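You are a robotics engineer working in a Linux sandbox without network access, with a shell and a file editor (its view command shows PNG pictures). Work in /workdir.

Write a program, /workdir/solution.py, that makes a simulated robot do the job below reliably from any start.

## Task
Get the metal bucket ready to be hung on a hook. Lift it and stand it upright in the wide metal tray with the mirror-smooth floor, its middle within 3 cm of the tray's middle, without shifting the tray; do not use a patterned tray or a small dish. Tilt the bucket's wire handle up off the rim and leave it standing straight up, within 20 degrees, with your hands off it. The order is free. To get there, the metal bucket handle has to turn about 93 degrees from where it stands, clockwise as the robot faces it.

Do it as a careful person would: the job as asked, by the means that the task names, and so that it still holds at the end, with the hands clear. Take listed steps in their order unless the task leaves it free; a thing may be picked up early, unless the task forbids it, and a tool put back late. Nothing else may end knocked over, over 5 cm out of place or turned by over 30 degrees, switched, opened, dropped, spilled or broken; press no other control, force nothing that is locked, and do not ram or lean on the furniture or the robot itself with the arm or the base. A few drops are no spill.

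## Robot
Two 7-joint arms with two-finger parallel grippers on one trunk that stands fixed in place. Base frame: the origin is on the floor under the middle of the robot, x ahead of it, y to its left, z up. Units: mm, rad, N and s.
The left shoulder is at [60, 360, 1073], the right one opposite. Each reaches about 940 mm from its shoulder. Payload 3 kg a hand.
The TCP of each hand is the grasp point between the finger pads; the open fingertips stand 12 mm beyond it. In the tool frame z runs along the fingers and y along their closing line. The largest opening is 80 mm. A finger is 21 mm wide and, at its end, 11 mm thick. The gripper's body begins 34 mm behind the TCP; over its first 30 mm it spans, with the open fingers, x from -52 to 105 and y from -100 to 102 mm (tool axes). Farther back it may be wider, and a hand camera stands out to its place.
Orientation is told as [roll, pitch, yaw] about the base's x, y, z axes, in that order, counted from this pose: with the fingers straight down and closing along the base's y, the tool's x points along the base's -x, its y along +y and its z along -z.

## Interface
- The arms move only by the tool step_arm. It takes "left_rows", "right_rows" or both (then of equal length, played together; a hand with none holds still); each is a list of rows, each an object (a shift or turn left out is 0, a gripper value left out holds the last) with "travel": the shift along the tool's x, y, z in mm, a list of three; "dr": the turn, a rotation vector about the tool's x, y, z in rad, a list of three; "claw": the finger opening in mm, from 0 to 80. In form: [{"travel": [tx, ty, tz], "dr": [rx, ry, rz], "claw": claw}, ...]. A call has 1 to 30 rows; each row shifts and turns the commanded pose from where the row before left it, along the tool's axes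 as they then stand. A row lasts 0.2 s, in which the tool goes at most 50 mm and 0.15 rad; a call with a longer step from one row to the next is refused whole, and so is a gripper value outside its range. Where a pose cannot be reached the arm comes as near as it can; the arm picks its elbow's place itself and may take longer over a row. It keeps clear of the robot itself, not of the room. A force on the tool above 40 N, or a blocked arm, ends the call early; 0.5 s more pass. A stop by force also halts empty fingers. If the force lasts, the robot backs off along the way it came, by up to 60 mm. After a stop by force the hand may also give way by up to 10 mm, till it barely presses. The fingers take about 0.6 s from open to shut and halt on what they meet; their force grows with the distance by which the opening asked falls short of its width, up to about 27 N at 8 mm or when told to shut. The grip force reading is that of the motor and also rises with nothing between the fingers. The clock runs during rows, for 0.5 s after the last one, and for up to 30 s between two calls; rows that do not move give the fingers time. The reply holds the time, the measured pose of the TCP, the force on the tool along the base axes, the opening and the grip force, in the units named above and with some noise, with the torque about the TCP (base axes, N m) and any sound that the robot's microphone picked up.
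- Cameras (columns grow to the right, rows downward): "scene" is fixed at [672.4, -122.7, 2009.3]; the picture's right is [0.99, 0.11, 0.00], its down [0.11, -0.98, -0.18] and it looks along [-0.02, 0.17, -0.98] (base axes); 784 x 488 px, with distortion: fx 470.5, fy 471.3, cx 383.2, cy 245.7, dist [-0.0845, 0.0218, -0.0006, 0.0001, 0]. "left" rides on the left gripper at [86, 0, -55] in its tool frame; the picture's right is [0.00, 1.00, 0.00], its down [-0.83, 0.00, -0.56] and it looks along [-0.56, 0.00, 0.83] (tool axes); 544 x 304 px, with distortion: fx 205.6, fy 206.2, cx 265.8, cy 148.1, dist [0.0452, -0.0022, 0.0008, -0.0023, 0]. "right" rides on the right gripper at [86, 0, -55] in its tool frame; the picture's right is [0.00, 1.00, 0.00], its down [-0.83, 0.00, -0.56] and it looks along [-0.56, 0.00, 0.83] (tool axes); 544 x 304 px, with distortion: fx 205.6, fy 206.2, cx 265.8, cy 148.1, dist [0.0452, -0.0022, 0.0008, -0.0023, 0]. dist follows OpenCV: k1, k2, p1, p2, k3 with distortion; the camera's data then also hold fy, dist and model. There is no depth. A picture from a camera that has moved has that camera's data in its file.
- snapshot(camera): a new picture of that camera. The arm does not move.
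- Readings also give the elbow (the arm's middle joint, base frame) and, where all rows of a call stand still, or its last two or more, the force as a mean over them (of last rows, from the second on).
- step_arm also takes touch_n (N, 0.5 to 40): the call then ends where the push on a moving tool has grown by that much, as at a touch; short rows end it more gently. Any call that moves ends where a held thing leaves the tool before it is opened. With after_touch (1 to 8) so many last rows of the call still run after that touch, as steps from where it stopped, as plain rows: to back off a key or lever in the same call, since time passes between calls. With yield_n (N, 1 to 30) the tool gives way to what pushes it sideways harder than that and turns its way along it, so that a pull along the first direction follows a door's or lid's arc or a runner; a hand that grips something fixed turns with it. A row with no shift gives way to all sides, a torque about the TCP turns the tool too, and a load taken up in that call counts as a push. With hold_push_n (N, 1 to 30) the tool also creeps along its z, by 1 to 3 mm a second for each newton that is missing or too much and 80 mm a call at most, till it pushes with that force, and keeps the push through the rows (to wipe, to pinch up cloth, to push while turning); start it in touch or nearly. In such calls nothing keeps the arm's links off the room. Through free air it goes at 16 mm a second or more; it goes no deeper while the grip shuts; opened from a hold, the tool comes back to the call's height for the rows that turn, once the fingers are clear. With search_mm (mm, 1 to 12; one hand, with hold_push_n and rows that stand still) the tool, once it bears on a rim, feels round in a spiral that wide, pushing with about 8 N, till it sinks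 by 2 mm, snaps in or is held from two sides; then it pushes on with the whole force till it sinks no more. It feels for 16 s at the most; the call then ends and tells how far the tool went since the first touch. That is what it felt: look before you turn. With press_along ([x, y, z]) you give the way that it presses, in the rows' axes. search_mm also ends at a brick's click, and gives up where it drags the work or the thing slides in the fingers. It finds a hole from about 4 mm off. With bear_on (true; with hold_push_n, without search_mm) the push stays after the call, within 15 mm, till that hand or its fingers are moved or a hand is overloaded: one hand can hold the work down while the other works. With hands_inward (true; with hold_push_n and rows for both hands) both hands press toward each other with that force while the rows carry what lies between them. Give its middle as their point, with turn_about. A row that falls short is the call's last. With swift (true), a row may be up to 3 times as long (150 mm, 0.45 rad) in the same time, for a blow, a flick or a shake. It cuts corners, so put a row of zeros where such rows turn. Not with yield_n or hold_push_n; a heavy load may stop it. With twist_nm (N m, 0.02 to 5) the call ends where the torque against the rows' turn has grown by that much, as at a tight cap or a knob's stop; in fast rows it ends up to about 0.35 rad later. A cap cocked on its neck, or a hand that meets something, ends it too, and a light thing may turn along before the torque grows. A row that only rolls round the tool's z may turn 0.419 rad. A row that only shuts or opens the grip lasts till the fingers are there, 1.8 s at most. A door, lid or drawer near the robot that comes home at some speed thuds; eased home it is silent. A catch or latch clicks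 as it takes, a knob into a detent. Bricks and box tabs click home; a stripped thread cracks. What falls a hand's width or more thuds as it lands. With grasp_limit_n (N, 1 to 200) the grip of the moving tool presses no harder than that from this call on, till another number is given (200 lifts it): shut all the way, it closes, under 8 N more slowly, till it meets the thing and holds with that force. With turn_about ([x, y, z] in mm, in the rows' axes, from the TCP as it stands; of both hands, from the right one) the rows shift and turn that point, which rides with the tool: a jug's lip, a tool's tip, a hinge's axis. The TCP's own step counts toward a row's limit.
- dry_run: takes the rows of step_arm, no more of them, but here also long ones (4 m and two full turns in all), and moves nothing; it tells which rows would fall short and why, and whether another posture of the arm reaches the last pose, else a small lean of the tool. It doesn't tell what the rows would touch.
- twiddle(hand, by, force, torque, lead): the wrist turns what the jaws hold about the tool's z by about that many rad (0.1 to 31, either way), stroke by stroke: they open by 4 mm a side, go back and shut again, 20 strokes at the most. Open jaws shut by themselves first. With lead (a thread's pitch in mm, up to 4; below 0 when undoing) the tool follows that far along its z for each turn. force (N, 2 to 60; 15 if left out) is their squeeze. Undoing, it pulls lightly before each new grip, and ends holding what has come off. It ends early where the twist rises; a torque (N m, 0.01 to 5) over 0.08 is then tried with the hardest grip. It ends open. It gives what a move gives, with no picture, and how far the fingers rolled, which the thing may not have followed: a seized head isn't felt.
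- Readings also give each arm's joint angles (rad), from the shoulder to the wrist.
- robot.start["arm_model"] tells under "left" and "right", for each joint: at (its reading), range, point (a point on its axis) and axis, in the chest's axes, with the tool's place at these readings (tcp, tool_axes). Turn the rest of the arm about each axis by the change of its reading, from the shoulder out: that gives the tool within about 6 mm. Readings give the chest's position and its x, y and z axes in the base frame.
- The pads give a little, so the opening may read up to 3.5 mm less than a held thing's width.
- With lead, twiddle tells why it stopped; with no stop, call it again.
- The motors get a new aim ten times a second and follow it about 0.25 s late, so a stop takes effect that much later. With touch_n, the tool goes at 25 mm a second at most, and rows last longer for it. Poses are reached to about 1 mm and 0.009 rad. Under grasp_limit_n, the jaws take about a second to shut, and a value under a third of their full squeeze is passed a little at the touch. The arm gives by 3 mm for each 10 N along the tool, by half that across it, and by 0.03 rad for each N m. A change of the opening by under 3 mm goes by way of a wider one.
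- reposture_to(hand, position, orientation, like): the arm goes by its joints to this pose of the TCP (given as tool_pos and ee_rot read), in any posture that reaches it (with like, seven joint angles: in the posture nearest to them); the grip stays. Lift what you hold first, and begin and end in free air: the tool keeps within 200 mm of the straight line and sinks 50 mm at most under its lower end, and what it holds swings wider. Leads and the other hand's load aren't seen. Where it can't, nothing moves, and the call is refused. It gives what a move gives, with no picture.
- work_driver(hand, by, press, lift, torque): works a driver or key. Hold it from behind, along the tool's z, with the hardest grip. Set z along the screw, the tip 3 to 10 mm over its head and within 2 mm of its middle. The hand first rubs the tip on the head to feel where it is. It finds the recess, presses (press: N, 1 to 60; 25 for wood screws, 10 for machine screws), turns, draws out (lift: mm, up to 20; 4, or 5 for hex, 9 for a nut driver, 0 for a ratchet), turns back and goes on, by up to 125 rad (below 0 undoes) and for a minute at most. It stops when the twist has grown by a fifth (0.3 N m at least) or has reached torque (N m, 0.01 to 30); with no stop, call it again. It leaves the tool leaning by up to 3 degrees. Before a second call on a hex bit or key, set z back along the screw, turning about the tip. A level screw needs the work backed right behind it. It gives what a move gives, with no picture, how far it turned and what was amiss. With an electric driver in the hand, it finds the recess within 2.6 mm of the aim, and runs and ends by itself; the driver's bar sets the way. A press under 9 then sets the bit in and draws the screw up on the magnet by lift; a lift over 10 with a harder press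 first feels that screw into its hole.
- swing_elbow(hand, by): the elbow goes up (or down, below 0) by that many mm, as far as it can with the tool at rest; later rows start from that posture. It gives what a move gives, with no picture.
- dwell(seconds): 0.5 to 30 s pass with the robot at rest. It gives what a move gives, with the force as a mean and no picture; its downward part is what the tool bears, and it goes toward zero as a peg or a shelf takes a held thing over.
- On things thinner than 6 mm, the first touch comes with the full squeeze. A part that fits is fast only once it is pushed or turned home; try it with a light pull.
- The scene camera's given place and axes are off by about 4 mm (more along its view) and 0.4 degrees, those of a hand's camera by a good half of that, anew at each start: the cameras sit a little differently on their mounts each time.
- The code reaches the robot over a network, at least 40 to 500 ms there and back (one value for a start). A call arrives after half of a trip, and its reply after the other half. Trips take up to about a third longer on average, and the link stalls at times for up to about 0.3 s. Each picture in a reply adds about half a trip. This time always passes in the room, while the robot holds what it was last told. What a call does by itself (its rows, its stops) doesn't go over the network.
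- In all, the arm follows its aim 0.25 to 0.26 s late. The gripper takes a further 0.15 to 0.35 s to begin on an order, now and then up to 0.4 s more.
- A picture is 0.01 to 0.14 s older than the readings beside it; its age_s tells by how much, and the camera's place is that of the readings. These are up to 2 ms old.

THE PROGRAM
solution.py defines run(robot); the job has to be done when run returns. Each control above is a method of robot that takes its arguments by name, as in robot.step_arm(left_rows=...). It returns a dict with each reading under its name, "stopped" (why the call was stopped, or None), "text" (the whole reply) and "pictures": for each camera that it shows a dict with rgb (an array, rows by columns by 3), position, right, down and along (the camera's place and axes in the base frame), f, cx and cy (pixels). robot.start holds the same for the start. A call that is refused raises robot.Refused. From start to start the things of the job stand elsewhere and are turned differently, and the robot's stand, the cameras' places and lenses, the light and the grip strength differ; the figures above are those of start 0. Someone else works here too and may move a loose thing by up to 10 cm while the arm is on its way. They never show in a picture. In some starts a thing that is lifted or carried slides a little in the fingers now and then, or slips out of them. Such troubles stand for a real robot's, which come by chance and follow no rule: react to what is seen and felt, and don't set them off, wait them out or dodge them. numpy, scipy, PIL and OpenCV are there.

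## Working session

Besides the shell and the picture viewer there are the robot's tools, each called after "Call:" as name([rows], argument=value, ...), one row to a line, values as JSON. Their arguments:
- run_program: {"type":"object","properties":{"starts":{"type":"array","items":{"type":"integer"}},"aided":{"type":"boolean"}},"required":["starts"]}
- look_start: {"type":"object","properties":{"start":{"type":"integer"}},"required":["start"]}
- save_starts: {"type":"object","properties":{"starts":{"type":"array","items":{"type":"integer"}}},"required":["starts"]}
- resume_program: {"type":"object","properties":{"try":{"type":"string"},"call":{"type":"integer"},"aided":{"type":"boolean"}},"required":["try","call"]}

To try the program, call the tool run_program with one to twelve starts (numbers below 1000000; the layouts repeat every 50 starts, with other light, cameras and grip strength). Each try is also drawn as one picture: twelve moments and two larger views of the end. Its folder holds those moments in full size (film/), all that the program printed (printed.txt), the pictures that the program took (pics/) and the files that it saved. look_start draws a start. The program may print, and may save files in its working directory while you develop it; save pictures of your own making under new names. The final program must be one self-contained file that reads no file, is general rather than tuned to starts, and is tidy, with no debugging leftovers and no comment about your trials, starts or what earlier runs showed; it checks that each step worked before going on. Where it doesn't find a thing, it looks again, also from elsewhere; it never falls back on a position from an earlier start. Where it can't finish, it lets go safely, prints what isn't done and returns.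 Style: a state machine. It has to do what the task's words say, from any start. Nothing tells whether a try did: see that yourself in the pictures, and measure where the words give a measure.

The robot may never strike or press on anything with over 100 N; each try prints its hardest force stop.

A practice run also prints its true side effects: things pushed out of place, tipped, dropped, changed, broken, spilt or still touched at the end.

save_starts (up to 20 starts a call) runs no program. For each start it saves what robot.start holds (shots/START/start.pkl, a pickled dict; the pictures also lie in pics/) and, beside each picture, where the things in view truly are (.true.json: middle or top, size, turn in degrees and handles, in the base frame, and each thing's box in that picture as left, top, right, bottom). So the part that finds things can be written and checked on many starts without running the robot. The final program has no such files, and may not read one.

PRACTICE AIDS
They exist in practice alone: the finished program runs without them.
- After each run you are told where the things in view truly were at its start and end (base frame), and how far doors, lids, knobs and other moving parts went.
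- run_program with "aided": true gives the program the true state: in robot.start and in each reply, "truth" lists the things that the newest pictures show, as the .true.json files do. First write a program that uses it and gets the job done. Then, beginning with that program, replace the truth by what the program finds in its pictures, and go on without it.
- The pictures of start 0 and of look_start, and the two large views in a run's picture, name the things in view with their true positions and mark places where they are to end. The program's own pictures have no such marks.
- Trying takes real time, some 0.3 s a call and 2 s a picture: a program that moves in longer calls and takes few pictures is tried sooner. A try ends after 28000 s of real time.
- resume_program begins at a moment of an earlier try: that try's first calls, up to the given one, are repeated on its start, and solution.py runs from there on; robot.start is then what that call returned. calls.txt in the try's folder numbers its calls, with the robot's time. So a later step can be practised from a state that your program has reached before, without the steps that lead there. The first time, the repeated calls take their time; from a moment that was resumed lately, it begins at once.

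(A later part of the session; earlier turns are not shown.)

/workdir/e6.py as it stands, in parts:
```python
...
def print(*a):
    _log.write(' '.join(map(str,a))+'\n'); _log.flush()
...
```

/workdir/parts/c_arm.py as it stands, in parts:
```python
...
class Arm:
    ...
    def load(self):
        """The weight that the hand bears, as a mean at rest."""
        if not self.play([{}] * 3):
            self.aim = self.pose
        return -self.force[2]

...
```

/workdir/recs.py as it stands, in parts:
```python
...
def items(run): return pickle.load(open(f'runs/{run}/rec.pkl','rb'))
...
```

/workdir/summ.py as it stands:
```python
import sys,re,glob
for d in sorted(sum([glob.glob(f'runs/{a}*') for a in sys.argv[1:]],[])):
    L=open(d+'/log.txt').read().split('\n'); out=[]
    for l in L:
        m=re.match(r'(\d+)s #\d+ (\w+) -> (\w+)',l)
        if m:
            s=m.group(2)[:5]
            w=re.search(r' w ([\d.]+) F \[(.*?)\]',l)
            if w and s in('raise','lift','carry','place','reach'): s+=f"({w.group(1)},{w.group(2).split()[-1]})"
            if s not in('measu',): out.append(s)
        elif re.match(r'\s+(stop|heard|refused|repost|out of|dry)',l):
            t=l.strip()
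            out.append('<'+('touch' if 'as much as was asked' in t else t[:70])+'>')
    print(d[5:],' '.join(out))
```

```bash
cd /workdir && cat build.sh && wc -l parts/* && cat parts/a_head.py parts/c_arm.py
```

```text
#!/bin/bash
cd /workdir
cat parts/a_head.py parts/b_vision.py parts/c_arm.py parts/d_job.py "$@" > solution.py && python3 -c "import ast;ast.parse(open('solution.py').read())" && wc -l solution.py
  144 parts/a_head.py
  204 parts/b_vision.py
  147 parts/c_arm.py
  371 parts/d_job.py
   56 parts/z_dev.py
  922 total
"""Stand the metal bucket in the plain tray and leave its wire handle upright.

A state machine.  The bucket and the tray are found as circles in the pictures.
If the handle does not face the carrying hand, the bucket is first slid and
turned by its lip.  One slanted finger then scoops the wire up, the hand takes
the handle with a finger under it, and sets the bucket down in the tray.

Units: mm, rad, N and s, in the robot's base frame.
"""
from collections import Counter
from dataclasses import dataclass, replace
from enum import Enum, auto
from typing import NamedTuple

import cv2
import numpy as np
from scipy import ndimage, signal
from scipy.spatial.transform import Rotation

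UP = np.array([0.0, 0.0, 1.0])
FLAT = np.array([1.0, 1.0, 0.0])
deg = np.radians

# The bucket, measured from the midpoint between the handle's two pivots.
HANDLE_RADIUS = 146.0
HANDLE_REST = deg(93)
LIP_RADIUS = 136.5
LIP_HEIGHT = 18.5
FOOT_RADIUS = 104.0
FOOT_DEPTH = 240.0

# The tray, measured from the table top.
TABLE_HEIGHT = 750.0
TRAY_RADIUS = 145.0
TRAY_HEIGHT = 30.0
TRAY_FLOOR = 5.0
STANDING_LIP = TABLE_HEIGHT + FOOT_DEPTH + LIP_HEIGHT + 2

# The hand and the arm.
FINGERS_DOWN = np.diag([-1.0, 1.0, -1.0])
FINGERTIP = 12.0
CAMERA_PLACE = np.array([86.0, 0.0, -55.0])
CAMERA_SLANT = deg(34.2)
WRIST_BACK = 207.0
WRIST_ASIDE = 88.0
WRIST_REACH = 719.0
WIDE_OPEN = 80.0
CLEAR_HEIGHT = 1230.0


# ------------------------------------------------------------------ geometry

def unit(v):
    return v / np.linalg.norm(v, axis=-1, keepdims=True)


def wrap(angle):
    return (angle + np.pi) % (2 * np.pi) - np.pi


def compass(angle):
    """The level unit vector(s) at this azimuth."""
    return np.stack([np.cos(angle), np.sin(angle), np.zeros_like(angle)], -1)


def azimuth(v):
    return np.arctan2(v[1], v[0])


def level_distance(a, b):
    return float(np.linalg.norm((a - b)[:2]))


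def rotation(vector):
    return Rotation.from_rotvec(vector).as_matrix()


def rotation_vector(matrix):
    return Rotation.from_matrix(matrix).as_rotvec()


def swing(a, b):
    """The shortest rotation vector that takes unit vector a to unit vector b."""
    axis = np.cross(a, b)
    size = np.linalg.norm(axis)
    return axis * (np.arctan2(size, a @ b) / size) if size > 1e-9 else np.zeros(3)


def tool_frame(z, y):
    """Tool axes as columns: fingers along z, closing along y."""
    z = unit(z)
    y = unit(y - z * (y @ z))
    return np.stack([np.cross(y, z), y, z], 1)


def raised(pose, height):
    return pose[0] + UP * height, pose[1]


@dataclass
class Bucket:
    """Where the bucket stands, and how its handle stands if that is known."""
    pivot: np.ndarray
    axis: np.ndarray
    facing: float = None
    lean: float = None

    @classmethod
    def with_lip_at(cls, centre):
        return cls(centre - UP * LIP_HEIGHT, UP)

    def outward(self, angle):
        """The radial unit vector(s) of the bucket at this azimuth."""
        return compass(angle) @ rotation(swing(UP, self.axis)).T

    def ring(self, radius, height, angle):
        return self.pivot + self.axis * height + self.outward(angle) * radius

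    def wire(self, facing, lean, along=0.0):
        """Points of a handle that leans from upright toward `facing`; 0 is its apex."""
        lean, along = np.asarray(lean)[..., None], np.asarray(along)[..., None]
        apex = self.outward(facing) * np.sin(lean) + self.axis * np.cos(lean)
        side = self.outward(facing + np.pi / 2)
        return self.pivot + HANDLE_RADIUS * (apex * np.cos(along) + side * np.sin(along))

    @property
    def lip(self):
        return self.pivot + self.axis * LIP_HEIGHT

    @property
    def foot(self):
        return self.pivot - self.axis * FOOT_DEPTH

    @property
    def middle(self):
        return self.pivot - self.axis * (FOOT_DEPTH - LIP_HEIGHT) / 2

    @property
    def tilt(self):
        return float(np.arccos(min(1.0, self.axis[2])))

    @property
    def handle_is_up(self):
        return self.lean is not None and abs(self.lean) < deg(45)


# -------------------------------------------------------------------- motion

class Arm:
    """One arm: its last readings, its commanded pose and its moves.

    A pose is (position, axes); a way is a list of poses joined by straight lines.
    """

    def __init__(self, robot, side):
        self.robot = robot
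        self.side = side
        self.sign = 1 if side == "left" else -1
        model = robot.start["arm_model"][side]
        self.shoulder = np.add(robot.start["chest position"], model["point"][1])
        self.read(robot.start)
        self.aim = self.pose

    def read(self, reply):
        turn = Rotation.from_euler("xyz", reply[self.side + "_ee_rot"]).as_matrix()
        self.pose = (np.array(reply[self.side + "_tool_pos"], float), turn @ FINGERS_DOWN)
        self.force = np.array(reply[self.side + "_force"], float)
        self.opening = reply[self.side + "_grip_width"]
        self.stopped = reply["stopped"]

    def heading(self, point):
        return azimuth(point - self.shoulder)

    def swing_and_twist(self, pose):
        """The hand's slant from straight down, and its turn from the wrist's mid position."""
        slant = swing(-UP, pose[1][:, 2])
        upright = rotation(-slant) @ pose[1] @ FINGERS_DOWN
        neutral = self.heading(pose[0]) - self.sign * deg(45)
        return slant, wrap(azimuth(upright[:, 0]) - neutral)

    def slack(self, way):
        """By how much the arm could stretch further on this way."""
        least = np.inf
        for position, axes in way:
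            span = position - axes[:, 2] * WRIST_BACK - self.shoulder
            along = span @ axes[:, 2]
            across = np.linalg.norm(span - along * axes[:, 2]) - WRIST_ASIDE
            least = min(least, WRIST_REACH - np.hypot(along, across))
            if abs(self.swing_and_twist((position, axes))[1]) > deg(150):
                return -np.inf
        return least

    def route(self, target, start=None):
        """A straight way to a pose that keeps the wrist inside its range."""
        start = start or self.aim
        (slant0, twist0), (slant1, twist1) = map(self.swing_and_twist, (start, target))
        way = []
        for s in (0.25, 0.5, 0.75):
            position = start[0] + (target[0] - start[0]) * s
            yaw = self.heading(position) - self.sign * deg(45) + twist0 + (twist1 - twist0) * s
            slant = slant0 + (slant1 - slant0) * s
            way.append((position, rotation(slant) @ rotation(UP * yaw) @ FINGERS_DOWN))
        return way + [target]

    def rows(self, way, step, turn):
        position, axes = self.aim
        rows = []
        for goal, goal_axes in way:
            spin = rotation_vector(axes.T @ goal_axes)
            count = int(max(1, np.ceil(np.linalg.norm(goal - position) / step),
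                            np.ceil(np.linalg.norm(spin) / turn)))
            for _ in range(count):
                rows.append({"travel": (axes.T @ (goal - position) / count).tolist(),
                             "dr": (spin / count).tolist()})
                axes = axes @ rotation(spin / count)
            position = goal
        return rows

    def can_follow(self, way):
        if self.slack(way) < 5:
            return False
        try:
            reply = self.robot.dry_run(**{self.side + "_rows": self.rows(way, np.inf, np.inf)})
        except self.robot.Refused:
            return False
        return "short" not in reply["text"]

    def play(self, rows, **options):
        reply = self.robot.step_arm(**{self.side + "_rows": rows}, **options)
        self.read(reply)
        return not self.stopped and "out of reach" not in reply["text"]

    def follow(self, way, step=40.0, turn=0.13, opening=None, **options):
        """Go along a way, `step` mm and `turn` rad a row at most.  True if it got to the end."""
        rows = self.rows(way, step, turn)
        if opening is not None:
            rows[0]["claw"] = opening
        arrived = all(self.play(rows[i:i + 30], **options) for i in range(0, len(rows), 30))
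        arrived = arrived and np.linalg.norm(self.pose[0] - way[-1][0]) < 15
        self.aim = way[-1] if arrived else self.pose
        return arrived

    def shift(self, by, **options):
        return self.follow([(self.aim[0] + by, self.aim[1])], **options)

    def travel(self, target, opening=None):
        """Go through free air to a pose, by the joints if the straight way falls short."""
        way = self.route(target)
        if self.can_follow(way):
            return self.follow(way, opening=opening)
        above = target[0] * FLAT + UP * max(target[0][2], CLEAR_HEIGHT)
        angles = Rotation.from_matrix(target[1] @ FINGERS_DOWN).as_euler("xyz")
        try:
            self.read(self.robot.reposture_to(hand=self.side, position=above.tolist(),
                                              orientation=angles.tolist()))
        except self.robot.Refused:
            return False
        self.aim = self.pose
        return not self.stopped and self.follow([target], opening=opening)

    def set_fingers(self, opening):
        if not self.play([{"claw": opening}, {}, {}]):
            self.aim = self.pose

    def load(self):
        """The weight that the hand bears, as a mean at rest."""
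        if not self.play([{}] * 3):
            self.aim = self.pose
        return -self.force[2]

    def park(self):
        pose = (self.shoulder + [330.0, self.sign * 90.0, 220.0], FINGERS_DOWN)
        return np.linalg.norm(self.aim[0] - pose[0]) < 20 or self.travel(pose)

    def viewing_pose(self, eye, target):
        """The hand's pose that puts its camera at `eye`, looking at `target`."""
        along = unit(target - eye)
        axes = tool_frame(along, np.cross(UP, along)) @ rotation([0, CAMERA_SLANT, 0])
        return eye - axes @ CAMERA_PLACE, axes

    def view(self, subject, target, side, stands):
        """Bring the camera to the first stand (distance, height) in reach on that side of a thing."""
        poses = [self.viewing_pose(subject * FLAT + compass(side) * distance + UP * height, target)
                 for distance, height in stands]
        return any(self.slack([pose]) > 15 and self.travel(pose, opening=WIDE_OPEN) for pose in poses)

    def slanted(self, outward, pitch):
        """Axes of a hand that points against `outward`, `pitch` below level, one finger over the other."""
        z = -outward * np.cos(pitch) - UP * np.sin(pitch)
        upper = -outward * np.sin(pitch) + UP * np.cos(pitch)
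        return tool_frame(z, upper * self.sign)
```

```bash
cd /workdir && cat parts/d_job.py parts/z_dev.py
```

```text
# ------------------------------------------------------------------- the job

# Where the hands' cameras stand: on which side of a thing, and at what (distance, height).
VIEW_SIDE = {"left": deg(135), "right": deg(-130)}
VIEW_STANDS = ((290, 1245), (330, 1225), (380, 1205), (440, 1195), (500, 1195))
WATCH_SIDE = deg(115)
WATCH_STANDS = ((380, 1160), (440, 1160))

# How the handle may face, counted from the direction toward the right shoulder.
FACING_RANGE = (deg(-20), deg(55))
FACING_BEST = deg(20)

PINCH_PITCH = deg(80)
PINCH_OPENING = 45.0
SCOOP_PITCH = deg(45)
SCOOP_OPENING = 50.0
SCOOP_RADII = (139.0, 135.5, 142.5)
CARRY_PITCH = deg(12)
CARRY_FOOT = TABLE_HEIGHT + TRAY_HEIGHT + 20
WIRE_IN_GRIP = 8.0
LEAST_WEIGHT = 4.0

# When the job counts as done, with a margin for what the cameras can tell.
MOST_OFFSET = 20.0
MOST_TILT = deg(5)
MOST_LEAN = deg(11)


class State(Enum):
    SURVEY = auto()
    SEARCH = auto()
    MEASURE_TRAY = auto()
    INSPECT = auto()
    TURN = auto()
    RAISE = auto()
    REACH = auto()
    LIFT = auto()
    CARRY = auto()
    PLACE = auto()
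    RELEASE = auto()
    GIVE_UP = auto()
    FINISH = auto()


class Job:
    """The state machine: each state is a method that returns the next state."""

    VISIT_LIMITS = {State.SEARCH: 4, State.TURN: 8, State.RAISE: 7, State.REACH: 6, State.PLACE: 10}
    VISIT_LIMIT = 24

    def __init__(self, robot):
        self.robot = robot
        self.left, self.right = Arm(robot, "left"), Arm(robot, "right")
        self.bucket = None
        self.tray = None
        self.visits = Counter()
        self.missed_scoops = 0
        self.wire_between_fingers = False

    def run(self):
        state = State.SURVEY
        while state:
            self.visits[state] += 1
            if self.visits[state] > self.VISIT_LIMITS.get(state, self.VISIT_LIMIT):
                print(f"{state.name} keeps failing.")
                state = State.GIVE_UP
            state = getattr(self, "on_" + state.name.lower())()

    # -------------------------------------------------------------- helpers

    def look(self, camera):
        return Picture(self.robot.snapshot(camera=camera)["pictures"][camera])

    def spot(self, picture):
        """Look over the arms' reach for what is not known yet.  True if both things are known."""
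        ahead, span = np.array([750.0, 0.0, 0.0]), 650
        if self.bucket is None:
            rings = find_rings(picture, ahead + UP * STANDING_LIP, span, LIP_RADIUS, 0.6)
            self.bucket = Bucket.with_lip_at(rings[0]) if rings else None
        if self.bucket is not None and self.tray is None:
            rings = find_rings(picture, ahead + UP * (TABLE_HEIGHT + TRAY_HEIGHT), span, TRAY_RADIUS, 0.6)
            free = [ring for ring in rings if level_distance(ring, self.bucket.pivot) > 200]
            self.tray = free[0] if free else None
        return self.bucket is not None and self.tray is not None

    def bucket_is_still_there(self, arm):
        """Check the bucket's place from close by, and correct it."""
        seen = fit_bucket(self.look(arm.side), [self.bucket], (10, 2, 0.005))
        if seen is None or np.linalg.norm(seen.pivot - self.bucket.pivot) > 10:
            return False
        self.bucket.pivot = (self.bucket.pivot + seen.pivot) / 2
        return True

    def shortcomings(self):
        """What is not as the task wants it, as far as it was last seen."""
        bucket = self.bucket
        placed = (bucket is not None and self.tray is not None and bucket.tilt < MOST_TILT
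                  and level_distance(bucket.middle, self.tray) < MOST_OFFSET)
        upright = bucket is not None and bucket.lean is not None and abs(bucket.lean) < MOST_LEAN
        return (["the bucket does not stand in the middle of the tray"] * (not placed)
                + ["the handle does not stand upright"] * (not upright))

    def facing_offset(self, facing):
        return wrap(facing - self.right.heading(self.bucket.pivot) - np.pi)

    def holds_bucket(self):
        return self.right.load() > LEAST_WEIGHT and self.right.opening > 1.5

    def let_go(self):
        """Open the right hand a little and draw it straight back from the wire."""
        arm = self.right
        arm.set_fingers(35)
        back = -unit(arm.aim[1][:, 2] * FLAT)
        arm.shift(-arm.aim[1][:, 2] * 70, step=12)
        arm.shift(back * 50 + UP * 60, step=25)
        self.wire_between_fingers = False

    # ---------------------------------------------------------------- plans

    def working_place(self):
        """Where to slide the bucket: in the right arm's reach, off the tray and well on the table."""
        here = self.bucket.pivot
        if level_distance(here, self.tray) < TRAY_RADIUS + FOOT_RADIUS:
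            return here
        places = here + level_grid(350, 10).reshape(-1, 3)
        places = places[(places[:, 0] <= here[0]) & (places[:, 0] >= min(here[0], self.tray[0]) - 30)]
        moved, from_arm, from_tray = (np.linalg.norm((places - point)[:, :2], axis=1)
                                      for point in (here, self.right.shoulder, self.tray))
        cost = moved + 3 * np.maximum(from_arm - 790, 0) + 10 * np.maximum(305 - from_tray, 0)
        return places[cost.argmin()]

    def turning_way(self):
        """The left hand's way from its pinch on the lip, for as much of the turn as it can make."""
        bucket, arm = self.bucket, self.left
        place = self.working_place()
        turn = wrap(self.right.heading(place) + np.pi + FACING_BEST - bucket.facing)
        off_pivots = deg(75) if bucket.handle_is_up else deg(20)
        for share in (1.0, 0.75, 0.5, 0.25):
            ways = []
            for angle in deg(np.arange(0.0, 360.0, 10.0)):
                if abs(abs(wrap(angle - bucket.facing)) - np.pi / 2) > off_pivots:
                    pinch = bucket.ring(LIP_RADIUS, LIP_HEIGHT - 5, angle) - bucket.pivot
                    ways.append([(bucket.pivot + (place - bucket.pivot) * s
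                                  + rotation(UP * turn * share * s) @ pinch,
                                  arm.slanted(compass(angle + turn * share * s), PINCH_PITCH))
                                 for s in np.linspace(0, 1, 9)])
            slacks = [arm.slack(way + [raised(way[0], 70), raised(way[-1], 70)]) for way in ways]
            if max(slacks) > 12:
                return ways[int(np.argmax(slacks))], place
        return None, place

    def fingertip_pose(self, radius, height):
        """The scooping hand with its lower fingertip so far out and up from the pivots."""
        bucket, arm = self.bucket, self.right
        axes = arm.slanted(bucket.outward(bucket.facing), SCOOP_PITCH)
        tip = bucket.ring(radius, height, bucket.facing)
        return tip - axes[:, 2] * FINGERTIP + axes[:, 1] * arm.sign * SCOOP_OPENING / 2, axes

    def handle_arc(self):
        """The scooping hand's way while its lower finger leads the wire upright."""
        bucket, arm = self.bucket, self.right
        axes = arm.slanted(bucket.outward(bucket.facing), SCOOP_PITCH)
        offset = axes[:, 1] * arm.sign * (SCOOP_OPENING / 2 - 2) + axes[:, 2] * 4
        return [(bucket.wire(bucket.facing, lean) + offset, axes) for lean in deg(np.linspace(65, 0, 6))]

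    def grip_pose(self, lean=0.0):
        """The right hand with one finger over the handle's apex and one under it."""
        bucket = self.bucket
        axes = self.right.slanted(bucket.outward(bucket.facing), CARRY_PITCH)
        return bucket.wire(bucket.facing, lean) + axes[:, 2] * WIRE_IN_GRIP + UP * 3.6, axes

    # --------------------------------------------------------------- states

    def on_survey(self):
        """Find the bucket, and the tray if it is not known, in the scene camera's picture."""
        self.bucket = None
        return State.MEASURE_TRAY if self.spot(self.look("scene")) else State.SEARCH

    def on_search(self):
        """Look again with the arms out of the way, then with each hand's camera."""
        self.left.park()
        self.right.park()
        if self.visits[State.SEARCH] < 3 and self.spot(self.look("scene")):
            return State.MEASURE_TRAY
        for ahead in (700.0, 850.0):
            for arm in (self.left, self.right):
                eye = np.array([ahead - 280, arm.sign * 220.0, 1480.0])
                target = np.array([ahead, arm.sign * 200.0, 880.0])
                if arm.travel(arm.viewing_pose(eye, target)) and self.spot(self.look(arm.side)):
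                    return State.MEASURE_TRAY
        return State.SEARCH

    def on_measure_tray(self):
        """Measure the tray's middle with the right hand's camera."""
        self.right.view(self.tray, self.tray, VIEW_SIDE["right"], VIEW_STANDS)
        tray = track_tray(self.look("right"), self.tray)
        if tray is None and level_distance(self.tray, self.bucket.pivot) > TRAY_RADIUS + FOOT_RADIUS:
            self.tray = None
            return State.SEARCH
        if tray is not None:
            self.tray = tray
        return State.INSPECT

    def on_inspect(self):
        """Measure the bucket and its handle from both sides, and choose what to do next."""
        known, pictures, found = self.bucket, [], []
        for arm in (self.left, self.right):
            arm.view(known.pivot, known.pivot - UP * 10, VIEW_SIDE[arm.side], VIEW_STANDS)
            pictures.append(self.look(arm.side))
            found.append(track_bucket(pictures[-1], known))
            if found[-1] is None:
                self.bucket = None
                return State.SEARCH
            if level_distance(found[-1].pivot, known.pivot) > 50:
                self.bucket = found[-1]
                return State.INSPECT
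        self.bucket = found[-1]
        found = [fit_bucket(picture, [mean_bucket(found)], (6, 3, 0.03)) for picture in pictures]
        if not all(found) or np.linalg.norm(found[0].pivot - found[1].pivot) > 12:
            return State.INSPECT
        bucket = self.bucket = mean_bucket(found)
        bucket.facing, bucket.lean = find_handle(list(zip(pictures, found)))
        if not self.shortcomings():
            return State.FINISH
        if bucket.handle_is_up and abs(wrap(self.facing_offset(bucket.facing) - FACING_BEST)) > np.pi / 2:
            bucket.facing, bucket.lean = bucket.facing + np.pi, -bucket.lean
        faces_hand = FACING_RANGE[0] < self.facing_offset(bucket.facing) < FACING_RANGE[1]
        if not faces_hand or self.right.slack(self.handle_arc() + [raised(self.grip_pose(), 60)]) < 8:
            return State.TURN
        return State.REACH if bucket.handle_is_up else State.RAISE

    def on_turn(self):
        """Pinch the lip with the left hand, and slide and turn the bucket toward the right one."""
        arm = self.left
        way, place = self.turning_way()
        if way is None:
            print("The left hand cannot turn the bucket where it stands.")
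            return State.GIVE_UP
        self.right.park()
        if not arm.travel(raised(way[0], 70), opening=PINCH_OPENING):
            return State.INSPECT
        if self.bucket_is_still_there(arm) and arm.follow(way[:1], step=8, touch_n=6):
            arm.set_fingers(0)
            if 3 < arm.opening < 20 and arm.follow(way[1:], step=12, turn=0.07):
                self.bucket.pivot = place
            arm.set_fingers(PINCH_OPENING)
        arm.shift(UP * 80, step=20)
        return State.MEASURE_TRAY

    def on_raise(self):
        """Slip the lower finger under the wire and lead the handle upright."""
        arm = self.right
        self.left.park()
        if not arm.travel(self.fingertip_pose(165, 60), opening=SCOOP_OPENING):
            return State.INSPECT
        radius = SCOOP_RADII[self.missed_scoops % len(SCOOP_RADII)]
        if not (self.bucket_is_still_there(arm)
                and arm.follow([self.fingertip_pose(162, -24)], step=15, touch_n=6)):
            arm.follow([self.fingertip_pose(185, 90)], step=25)
            return State.INSPECT
        self.wire_between_fingers = True
        if (arm.follow([self.fingertip_pose(radius, -24), self.fingertip_pose(radius, 30)], step=5)
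                and arm.follow(self.handle_arc(), step=12)
                and arm.follow([self.grip_pose()], step=10, turn=0.1)):
            arm.set_fingers(0)
            if arm.opening > 1.5:
                return State.LIFT
        self.missed_scoops += 1
        self.let_go()
        return State.INSPECT

    def on_reach(self):
        """Take a handle that is already up, and bring it fully upright."""
        arm = self.right
        self.left.park()
        position, axes = self.grip_pose(self.bucket.lean)
        if not arm.travel((position - axes[:, 2] * 70, axes), opening=SCOOP_OPENING):
            return State.INSPECT
        self.wire_between_fingers = True
        if arm.follow([(position, axes)], step=8, touch_n=6):
            arm.set_fingers(0)
            if arm.opening > 1.5 and arm.follow([self.grip_pose()], step=6):
                return State.LIFT
        self.let_go()
        return State.INSPECT

    def on_lift(self):
        """Lift the bucket by its handle till its foot clears the tray's rim."""
        self.right.shift(UP * (CARRY_FOOT - self.bucket.foot[2]), step=6)
        return State.CARRY if self.holds_bucket() else State.RELEASE

    def on_carry(self):
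        """Carry the hanging bucket over the tray, starting and stopping gently."""
        arm = self.right
        start, start_axes = arm.aim
        axes = arm.slanted(-compass(arm.heading(self.tray) + FACING_BEST), CARRY_PITCH)
        end = (self.tray + axes[:, 2] * WIRE_IN_GRIP) * FLAT + UP * start[2]
        spin = rotation_vector(axes @ start_axes.T)
        eased = (1 - np.cos(np.linspace(0, np.pi, 29)[1:])) / 2
        arrived = arm.follow([(start + (end - start) * s, rotation(spin * s) @ start_axes) for s in eased])
        if not self.holds_bucket():
            return State.RELEASE
        return State.PLACE if arrived else State.CARRY

    def on_place(self):
        """Watch with the left hand's camera, bring the foot over the tray's middle and set it down."""
        arm = self.right
        self.left.view(self.tray, self.tray + UP * 130, WATCH_SIDE, WATCH_STANDS)
        picture = self.look("left")
        if not self.holds_bucket():
            return State.RELEASE
        apex = arm.pose[0] - arm.pose[1][:, 2] * WIRE_IN_GRIP
        hanging = Bucket(apex - UP * HANDLE_RADIUS, UP)
        self.bucket = fit_bucket(picture, [hanging], (10, 3, 0.05)) or hanging
        foot = fit_rim(picture, self.bucket.foot, self.bucket.axis, FOOT_RADIUS, (6, 1.5, 0.002), outer=True)
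        tray = track_tray(picture, self.tray)
        if tray is None:
            return State.PLACE
        moved = level_distance(tray, self.tray) > 15
        self.tray = tray if moved else (tray + self.tray) / 2
        if moved:
            return State.CARRY
        arm.shift((self.tray - foot.centre) * FLAT, step=4)
        return self.set_down(hanging.foot[2] - TABLE_HEIGHT - TRAY_FLOOR)

    def set_down(self, drop):
        """Lower the bucket by about `drop` onto the tray's floor; lift it again if it meets the rim."""
        arm = self.right
        hover = arm.aim
        if arm.shift(-UP * (drop - 12), step=4, touch_n=5):
            arm.shift(-UP * 24, step=1.5, touch_n=5)
        if hover[0][2] - arm.pose[0][2] < drop - 17 and arm.opening > 1.5:
            arm.follow([hover], step=6)
            return State.PLACE
        self.unload()
        return State.RELEASE

    def unload(self):
        """Sink till what the bucket stands on has taken its weight."""
        for _ in range(12):
            if self.right.load() < 3:
                return
            self.right.shift(-UP * 1.5)

    def on_release(self):
        """Let go of the handle, and look at how the bucket has come to stand."""
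        self.bucket = Bucket.with_lip_at(self.right.pose[0] * FLAT + UP * STANDING_LIP)
        self.let_go()
        return State.MEASURE_TRAY

    def on_give_up(self):
        """Set down what is held, let go and say what is not done."""
        if self.wire_between_fingers:
            if self.holds_bucket():
                self.right.shift(-UP * 70, step=2, touch_n=5)
                self.unload()
            self.let_go()
        print("Not done: " + " and ".join(self.shortcomings() or ["the result could not be checked"]) + ".")
        return State.FINISH

    def on_finish(self):
        """Take both hands clear."""
        self.left.park()
        self.right.park()
        return None


def run(robot):
    Job(robot).run()


# ---- development hooks
import pickle, time, traceback
_log = open('log.txt', 'w')
def say(*a):
    _log.write(' '.join(str(np.round(x, 1)) if isinstance(x, (np.ndarray, float, np.floating)) else str(x) for x in a) + '\n'); _log.flush()
class Spy:
    def __init__(s, r):
        s.r = r; s.start = r.start; s.Refused = r.Refused; s.items = []; s.truth = {t['name']: t for t in r.start.get('truth', [])}; s.tag = ''; s.clock = 0; s.n = 0
    def __getattr__(s, name):
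        def call(**k):
            s.n += 1
            try: o = getattr(s.r, name)(**k)
            except s.Refused as e:
                say('   refused', name, str(e)[:200]); raise
            s.clock = o.get('clock', s.clock)
            for t in o.get('truth', []): s.truth[t['name']] = t
            if name == 'snapshot':
                s.items.append(dict(cam=k['camera'], tag=s.tag, n=s.n, pic=o['pictures'][k['camera']], truth={k: dict(v) for k, v in s.truth.items()}))
                pickle.dump(s.items, open('rec.pkl', 'wb'))
            if name == 'reposture_to': say('   reposture', k['hand'], np.array(k['position']))
            if name == 'dry_run' and 'short' in o['text']: say('   dry', o['text'][:200].replace('\n', ' '))
            if name == 'step_arm':
                if o['stopped']: say('   stop@%d' % s.n, o['stopped'][:100])
                elif 'out of reach' in o['text']: say('   out of reach@%d' % s.n)
                for line in o['text'].split('\n'):
                    if 'sound' in line or 'hear' in line or 'microphone' in line: say('   ', line[:150])
            return o
        return call
def wrap_state(name):
    f = getattr(Job, name)
    def g(self):
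        spy = self.robot; spy.tag = name[3:]; out = f(self); b = self.bucket
        msg = [f'{spy.clock:.0f}s #{spy.n}', name[3:], '->', out and out.name]
        if b is not None: msg += ['pivot', b.pivot, 'tilt', np.degrees(b.tilt)] + (['facing', np.degrees(wrap(b.facing)), 'lean', np.degrees(b.lean)] if b.lean is not None else [])
        if self.tray is not None: msg += ['tray', self.tray[:2]]
        if name[3:] in ('raise', 'reach', 'lift', 'carry', 'place'): msg += ['w', float(self.right.opening), 'F', self.right.force, 'tcp', self.right.pose[0]]
        say(*msg)
        if spy.truth and name[3:] in ('raise', 'lift', 'carry', 'place', 'turn'):
            spy.tag += '_after'; spy.snapshot(camera='left' if name[3:] == 'turn' else 'right')
        if 'metal bucket handle' in spy.truth:
            H = spy.truth['metal bucket handle']
            say('        true', H['pivot'], 'tilt', spy.truth['metal bucket']['tilt'], 'facing', np.degrees(wrap(azimuth(H['axis']) - np.pi / 2)), 'now', H['now'], spy.truth.get('plain metal tray', {}).get('centre'))
        return out
    setattr(Job, name, g)
for _n in [n for n in dir(Job) if n.startswith('on_')]: wrap_state(_n)
_fit = fit_rim
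def fit_rim(picture, centre, axis, radius, spread, outer=False):
    r = _fit(picture, centre, axis, radius, spread, outer)
    say('      fit r%.0f' % radius, r.centre, 'moved', r.centre - centre, 'tilt %.1f q %.2f' % (np.degrees(np.arccos(r.axis[2])), r.quality))
    return r
def run(robot):
    try: Job(Spy(robot)).run()
    except Exception:
        say(traceback.format_exc()); raise
```

```bash
cd /workdir && cat parts/b_vision.py
```

```text
# -------------------------------------------------------------------- vision

class Picture:
    """A camera's picture, read at points of the room."""

    def __init__(self, data):
        self.eye = np.array(data["position"], float)
        self.axes = np.array([data["right"], data["down"], data["along"]], float)
        self.focal = np.array([data["f"], data["fy"]], float)
        self.centre = np.array([data["cx"], data["cy"]], float)
        self.distortion = data["dist"]
        self.colour = cv2.GaussianBlur(np.log(data["rgb"].astype(np.float32) + 12), (0, 0), 0.6)

    def pixel_size(self, points):
        """How many mm one pixel covers at these points."""
        return np.maximum((points - self.eye) @ self.axes[2], 20.0) / self.focal[0]

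    def project(self, points):
        """The pixels of these points, and which of them are in view."""
        x, y, z = np.moveaxis((points - self.eye) @ self.axes.T, -1, 0)
        x, y = x / np.maximum(z, 1.0), y / np.maximum(z, 1.0)
        k1, k2, p1, p2, k3 = self.distortion
        r2 = np.minimum(x * x + y * y, 3.0)
        gain = 1 + r2 * (k1 + r2 * (k2 + r2 * k3))
        bent = np.stack([x * gain + 2 * p1 * x * y + p2 * (r2 + 2 * x * x),
                         y * gain + 2 * p2 * x * y + p1 * (r2 + 2 * y * y)], -1)
        pixels = bent * self.focal + self.centre
        limit = np.array(self.colour.shape[1::-1]) - 1
        seen = (z > 20) & (r2 < 3.0) & np.all((pixels > 1) & (pixels < limit - 1), -1)
        return np.clip(pixels, 0, limit).astype(np.float32), seen

    def read(self, points):
        """The log colour at a 2-D array of points, and which of them are in view."""
        pixels, seen = self.project(points)
        colour = cv2.remap(self.colour, pixels, None, cv2.INTER_CUBIC, borderMode=cv2.BORDER_REPLICATE)
        return colour, seen

    def thin_lines(self, directions):
        """For each direction and pixel, how clearly a thin light or dark line runs there (0 to 1)."""
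        x, y = np.meshgrid(np.arange(-5, 6), np.arange(-5, 6))
        maps = []
        for angle in np.arange(directions) * np.pi / directions:
            cos, sin = np.cos(angle), np.sin(angle)
            strip = np.clip(6 - abs(x * cos + y * sin), 0, 3) * np.clip(1 - abs(y * cos - x * sin), 0, 1)
            middle = cv2.filter2D(self.colour, -1, strip / strip.sum())
            left, right = (cv2.warpAffine(middle, np.array([[1, 0, -sin * side], [0, 1, cos * side]]),
                                          middle.shape[1::-1], borderMode=cv2.BORDER_REPLICATE)
                           for side in (-2, 2))
            ridge = np.maximum(middle - np.maximum(left, right), np.minimum(left, right) - middle)
            ridge = np.maximum(ridge.max(-1), 0)
            maps.append(cv2.dilate(ridge / (ridge + 0.04), np.ones((3, 3))))
        return np.array(maps)


def level_grid(half_width, cell):
    """Offsets of a square level grid round the origin."""
    ticks = np.arange(-int(half_width / cell), int(half_width / cell) + 1) * cell
    return np.stack(np.broadcast_arrays(ticks[None], ticks[:, None], 0.0), -1)


def is_smooth(picture, centre):
    """Whether the surface round a point is free of pattern."""
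    offsets = level_grid(75.0, picture.pixel_size(centre))
    colour, seen = picture.read(centre + offsets)
    radius = np.linalg.norm(offsets, axis=-1)
    inside = seen & (radius > 35) & (radius < 75)
    return inside.sum() > 20 and np.quantile(np.hypot(*np.gradient(colour.mean(-1)))[inside], 0.3) < 0.02


def find_rings(picture, around, span, radius, least):
    """Centres of level rings with a smooth inside, the clearest first.

    They lie within `span` of a point and at its height.  A ring's votes (up
    to 1, at `least` so many) tell how well the edges under it run along it.
    """
    cell = 3.0
    offsets = level_grid(radius + 9, cell)
    grid = around + level_grid(span + radius + 9, cell)
    colour, seen = picture.read(grid)
    dy, dx = np.gradient(cv2.GaussianBlur(colour, (0, 0), 0.8), axis=(0, 1))
    slope = dx + 1j * dy
    direction = seen * (slope ** 2).sum(-1) / ((abs(slope) ** 2).sum(-1) + 0.002)
    spoke = offsets[..., 0] + 1j * offsets[..., 1]
    ring = np.clip(1 - abs(abs(spoke) - radius + 1.5) / 7, 0, 1)
    ring /= ring.sum()
    votes = signal.fftconvolve(direction, ring * np.exp(-2j * np.angle(spoke)), "valid").real
    votes /= np.sqrt(np.maximum(signal.fftconvolve(seen, ring, "valid"), 0.3))
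    margin = len(ring) // 2
    peaks = (votes == ndimage.maximum_filter(votes, 15)) & (votes > least)
    centres = grid[margin:-margin, margin:-margin][peaks][np.argsort(-votes[peaks])]
    return [centre for centre in centres[:6] if is_smooth(picture, centre)]


class Rim(NamedTuple):
    centre: np.ndarray
    axis: np.ndarray
    quality: float


def fit_rim(picture, centre, axis, radius, spread, outer=False):
    """Shift and tilt a circle onto the upper (or `outer`) outline of a rim in the picture.

    `spread` tells how far the guess may be off: level, in height and in tilt.
    An outline is an edge with no parallel edge just beyond it.
    """
    random = np.random.default_rng(0)
    angles = np.linspace(0, 2 * np.pi, 180, endpoint=False)
    per_pixel, middle, beyond = 4, 80, 12
    across = np.arange(-middle, middle + 1)[:, None] / per_pixel
    spread = np.repeat(spread, [2, 1, 2])
    change, scatter = np.zeros(5), spread
    for blur in (10, 4, 1):
        tilted = rotation(np.append(change[3:], 0)) @ axis
        spokes = compass(angles) @ rotation(swing(UP, tilted)).T * radius
        points = centre + change[:3] + spokes
        normal = unit(np.cross(np.cross(tilted, spokes), points - picture.eye))
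        normal *= np.sign((normal * (spokes if outer else tilted)).sum(1))[:, None]
        pixel = picture.pixel_size(points)[:, None]
        colour, seen = picture.read(points[:, None] + (normal * pixel)[:, None] * across)
        slope = np.roll(colour, -2, 1) - np.roll(colour, 2, 1)
        edge = np.linalg.norm(ndimage.gaussian_filter1d(slope, 1, 0, mode="wrap"), axis=-1)
        edge /= edge + 0.07
        outline = (edge - 0.6 * np.roll(edge, -beyond, 1)) * seen * np.roll(seen, -beyond, 1)
        outline[:, :2] = outline[:, -beyond - 2:] = 0
        outline = ndimage.gaussian_filter1d(outline, blur, 1) / max(seen[:, middle].sum(), 60)
        effect = np.hstack([normal, np.cross(spokes, normal)[:, :2]]) / pixel * per_pixel
        origin = change
        for _ in range(5):
            trials = change + random.standard_normal((600, 5)) * scatter
            places = np.clip(np.rint((trials - origin) @ effect.T).astype(int) + middle, 0, 2 * middle)
            fits = outline[np.arange(len(angles)), places].sum(1)
            best = np.argsort(0.005 * ((trials / spread) ** 2).sum(1) - fits)[:30]
            change = trials[best].mean(0)
            scatter = 0.7 * trials[best].std(0) + 0.3 * scatter
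        scatter = np.maximum(scatter, spread * blur / 40)
    return Rim(centre + change[:3], rotation(np.append(change[3:], 0)) @ axis, float(fits[best].mean()))


def fit_bucket(picture, guesses, spread):
    """The bucket whose lip fits the picture best, near one of these guesses; or None."""
    rims = [fit_rim(picture, guess.lip, guess.axis, LIP_RADIUS, spread) for guess in guesses]
    best = max(rims, key=lambda rim: rim.quality)
    return Bucket(best.centre - best.axis * LIP_HEIGHT, best.axis) if best.quality > 0.42 else None


def track_bucket(picture, known):
    """The bucket in a hand's picture, also if it has been moved or tipped a little; or None."""
    rings = find_rings(picture, known.lip * FLAT + UP * STANDING_LIP, 250, LIP_RADIUS, 0.3)
    guesses = [known] + [Bucket.with_lip_at(ring) for ring in rings[:3]]
    return fit_bucket(picture, guesses, (8, 3, 0.03)) or fit_bucket(picture, guesses, (15, 10, 0.1))


def mean_bucket(buckets):
    return Bucket(np.mean([b.pivot for b in buckets], 0), unit(np.mean([b.axis for b in buckets], 0)))


def track_tray(picture, known):
    """The middle of the tray's rim, also if it has been moved or is half hidden; or None."""
    guesses = [known] + find_rings(picture, known, 130, TRAY_RADIUS, 0.3)[:2]
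    rims = [fit_rim(picture, guess, UP, TRAY_RADIUS, (6, 1, 0.002), outer=True) for guess in guesses]
    best = max(rims, key=lambda rim: rim.quality)
    if best.quality < 1.2 * rims[0].quality:
        best = rims[0]
    return best.centre * FLAT + UP * known[2] if best.quality > 0.25 else None


def wire_evidence(picture, bucket, facings, leans):
    """For each facing and lean, how much the picture speaks for a handle that stands so."""
    directions = 12
    lines = picture.thin_lines(directions)
    along = np.linspace(-np.pi / 2, np.pi / 2, 61)
    evidence = []
    for facing in facings:
        points = bucket.wire(facing, leans[:, None], along)
        pixels, seen = picture.project(points)
        column, row = np.moveaxis(np.rint(pixels).astype(int), -1, 0)
        course = np.gradient(pixels, axis=1)
        direction = np.rint(np.arctan2(course[..., 1], course[..., 0]) / np.pi * directions).astype(int)
        # Leave out what lies behind the wall or right in front of the lip.
        rays = points - picture.eye
        rays *= ((bucket.lip - picture.eye) @ bucket.axis / (rays @ bucket.axis))[..., None]
        off_lip = np.linalg.norm(picture.eye + rays - bucket.lip, axis=-1) - LIP_RADIUS
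        above = (points - bucket.lip) @ bucket.axis > 0
        seen &= np.where(above, abs(off_lip + 8) > 14, off_lip > 10)
        length = np.minimum(np.linalg.norm(course, axis=-1), 4.0)
        evidence.append((seen * length * (lines[direction % directions, row, column] - 0.5)).sum(1))
    return np.array(evidence)


def find_handle(views):
    """The handle's facing and lean from (picture, bucket) pairs.

    A raised handle shows in every view; one that shows nowhere lies on the far side.
    """
    facings = deg(np.arange(0.0, 360.0, 3.0))
    leans = np.append(deg(np.arange(0.0, 80.0, 2.0)), HANDLE_REST)
    evidence = sum(wire_evidence(picture, bucket, facings, leans) for picture, bucket in views)
    evidence[:, :-1] -= 25
    best, lean = np.unravel_index(evidence.argmax(), evidence.shape)
    near = abs(wrap(facings - facings[best])) < np.pi / 2
    weights = near * np.exp((evidence[:, lean] - evidence.max()) / 2)
    return azimuth(weights @ compass(facings)), leans[lean]
```

```bash
cd /workdir && python3 summ.py 012 | cut -c1-400; python3 - <<'E'
import json,glob,collections,numpy as np
d=collections.defaultdict(list)
for s in range(40):
    seen={}
    for f in glob.glob(f'shots/{s}/pics/*.true.json'):
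        j=json.load(open(f))
        for t in (j if isinstance(j,list) else j.get('things',j.get('truth',[]))):
            seen[t['name']]=t
    for n,t in seen.items():
        c=t.get('centre') or t.get('pivot') or t.get('top')
        if c: d[n].append(c)
for n,v in d.items():
    v=np.array(v); print(n,len(v),v.min(0).round(),v.max(0).round())
E
```

```text
012_start17 surve inspe raise(4.8,-4.4) lift(4.8,-10.) carry(4.7,-3.5) relea inspe finis
012_start18 surve inspe turn inspe raise(5.1,-4.8) lift(5.1,-9.3) carry(5.1,-9.3) <touch> place(5.1,-0.8) relea inspe finis
012_start19 surve inspe turn inspe raise(4.9,-4.5) lift(4.9,-9.8) carry(4.9,-10.1) <touch> place(4.9,-0.5) relea inspe finis
012_start20 surve inspe turn inspe raise(5.4,-4.) lift(5.4,-10.3) carry(5.3,-9.7) <touch> place(5.3,-1.8) relea inspe finis
012_start21 surve inspe turn inspe raise(5.1,-2.8) lift(5.0,-9.2) carry(5.0,-8.2) <touch> place(5.0,-0.1) relea inspe finis
012_start22 surve inspe turn inspe raise(5.0,-3.1) lift(5.0,-9.4) <out of reach@46> carry(5.0,-9.4) carry(5.0,-9.6) <touch> place(5.0,-0.7) relea inspe finis
012_start23 surve inspe turn inspe raise(5.2,-10.2) lift(5.2,-9.9) carry(5.2,-10.6) <touch> place(5.1,-1.2) relea inspe finis
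012_start24 surve inspe raise(4.7,-3.8) lift(4.7,-10.1) carry(4.9,-10.) <touch> place(4.9,-0.5) relea inspe finis
012_start25 surve inspe turn inspe raise(4.9,-4.) lift(4.8,-10.3) carry(4.8,-10.) <touch> place(4.8,-0.1) relea inspe finis
012_start26 surve inspe turn inspe raise(5.4,-3.9) lift(5.4,-10.2) carry(5.5,-9.8) <touch> place(5.5,0.2) relea inspe inspe inspe finis
012_start27 surve inspe turn inspe raise(5.6,-3.9) lift(5.1,-4.2) carry(5.0,-2.9) relea <heard: thud, thud> inspe <refused reposture_to it found no way there; nothing moved> <refused reposture_to it found no way there; nothing moved> searc <refused reposture_to it found no way there; nothing moved> <refused reposture_to it found no way there; nothing moved> searc <refused reposture_to it found no 
012_start28 surve inspe turn inspe inspe raise(4.9,-2.9) lift(5.1,-10.1) carry(5.1,-9.6) <touch> place(5.2,-1.7) relea inspe finis
metal bucket 40 [626.   8. 880.] [831. 379. 884.]
plain metal tray 40 [ 604. -300.  765.] [ 804. -178.  765.]
metal bucket handle 40 [556.  15. 985.] [889. 404. 991.]
```

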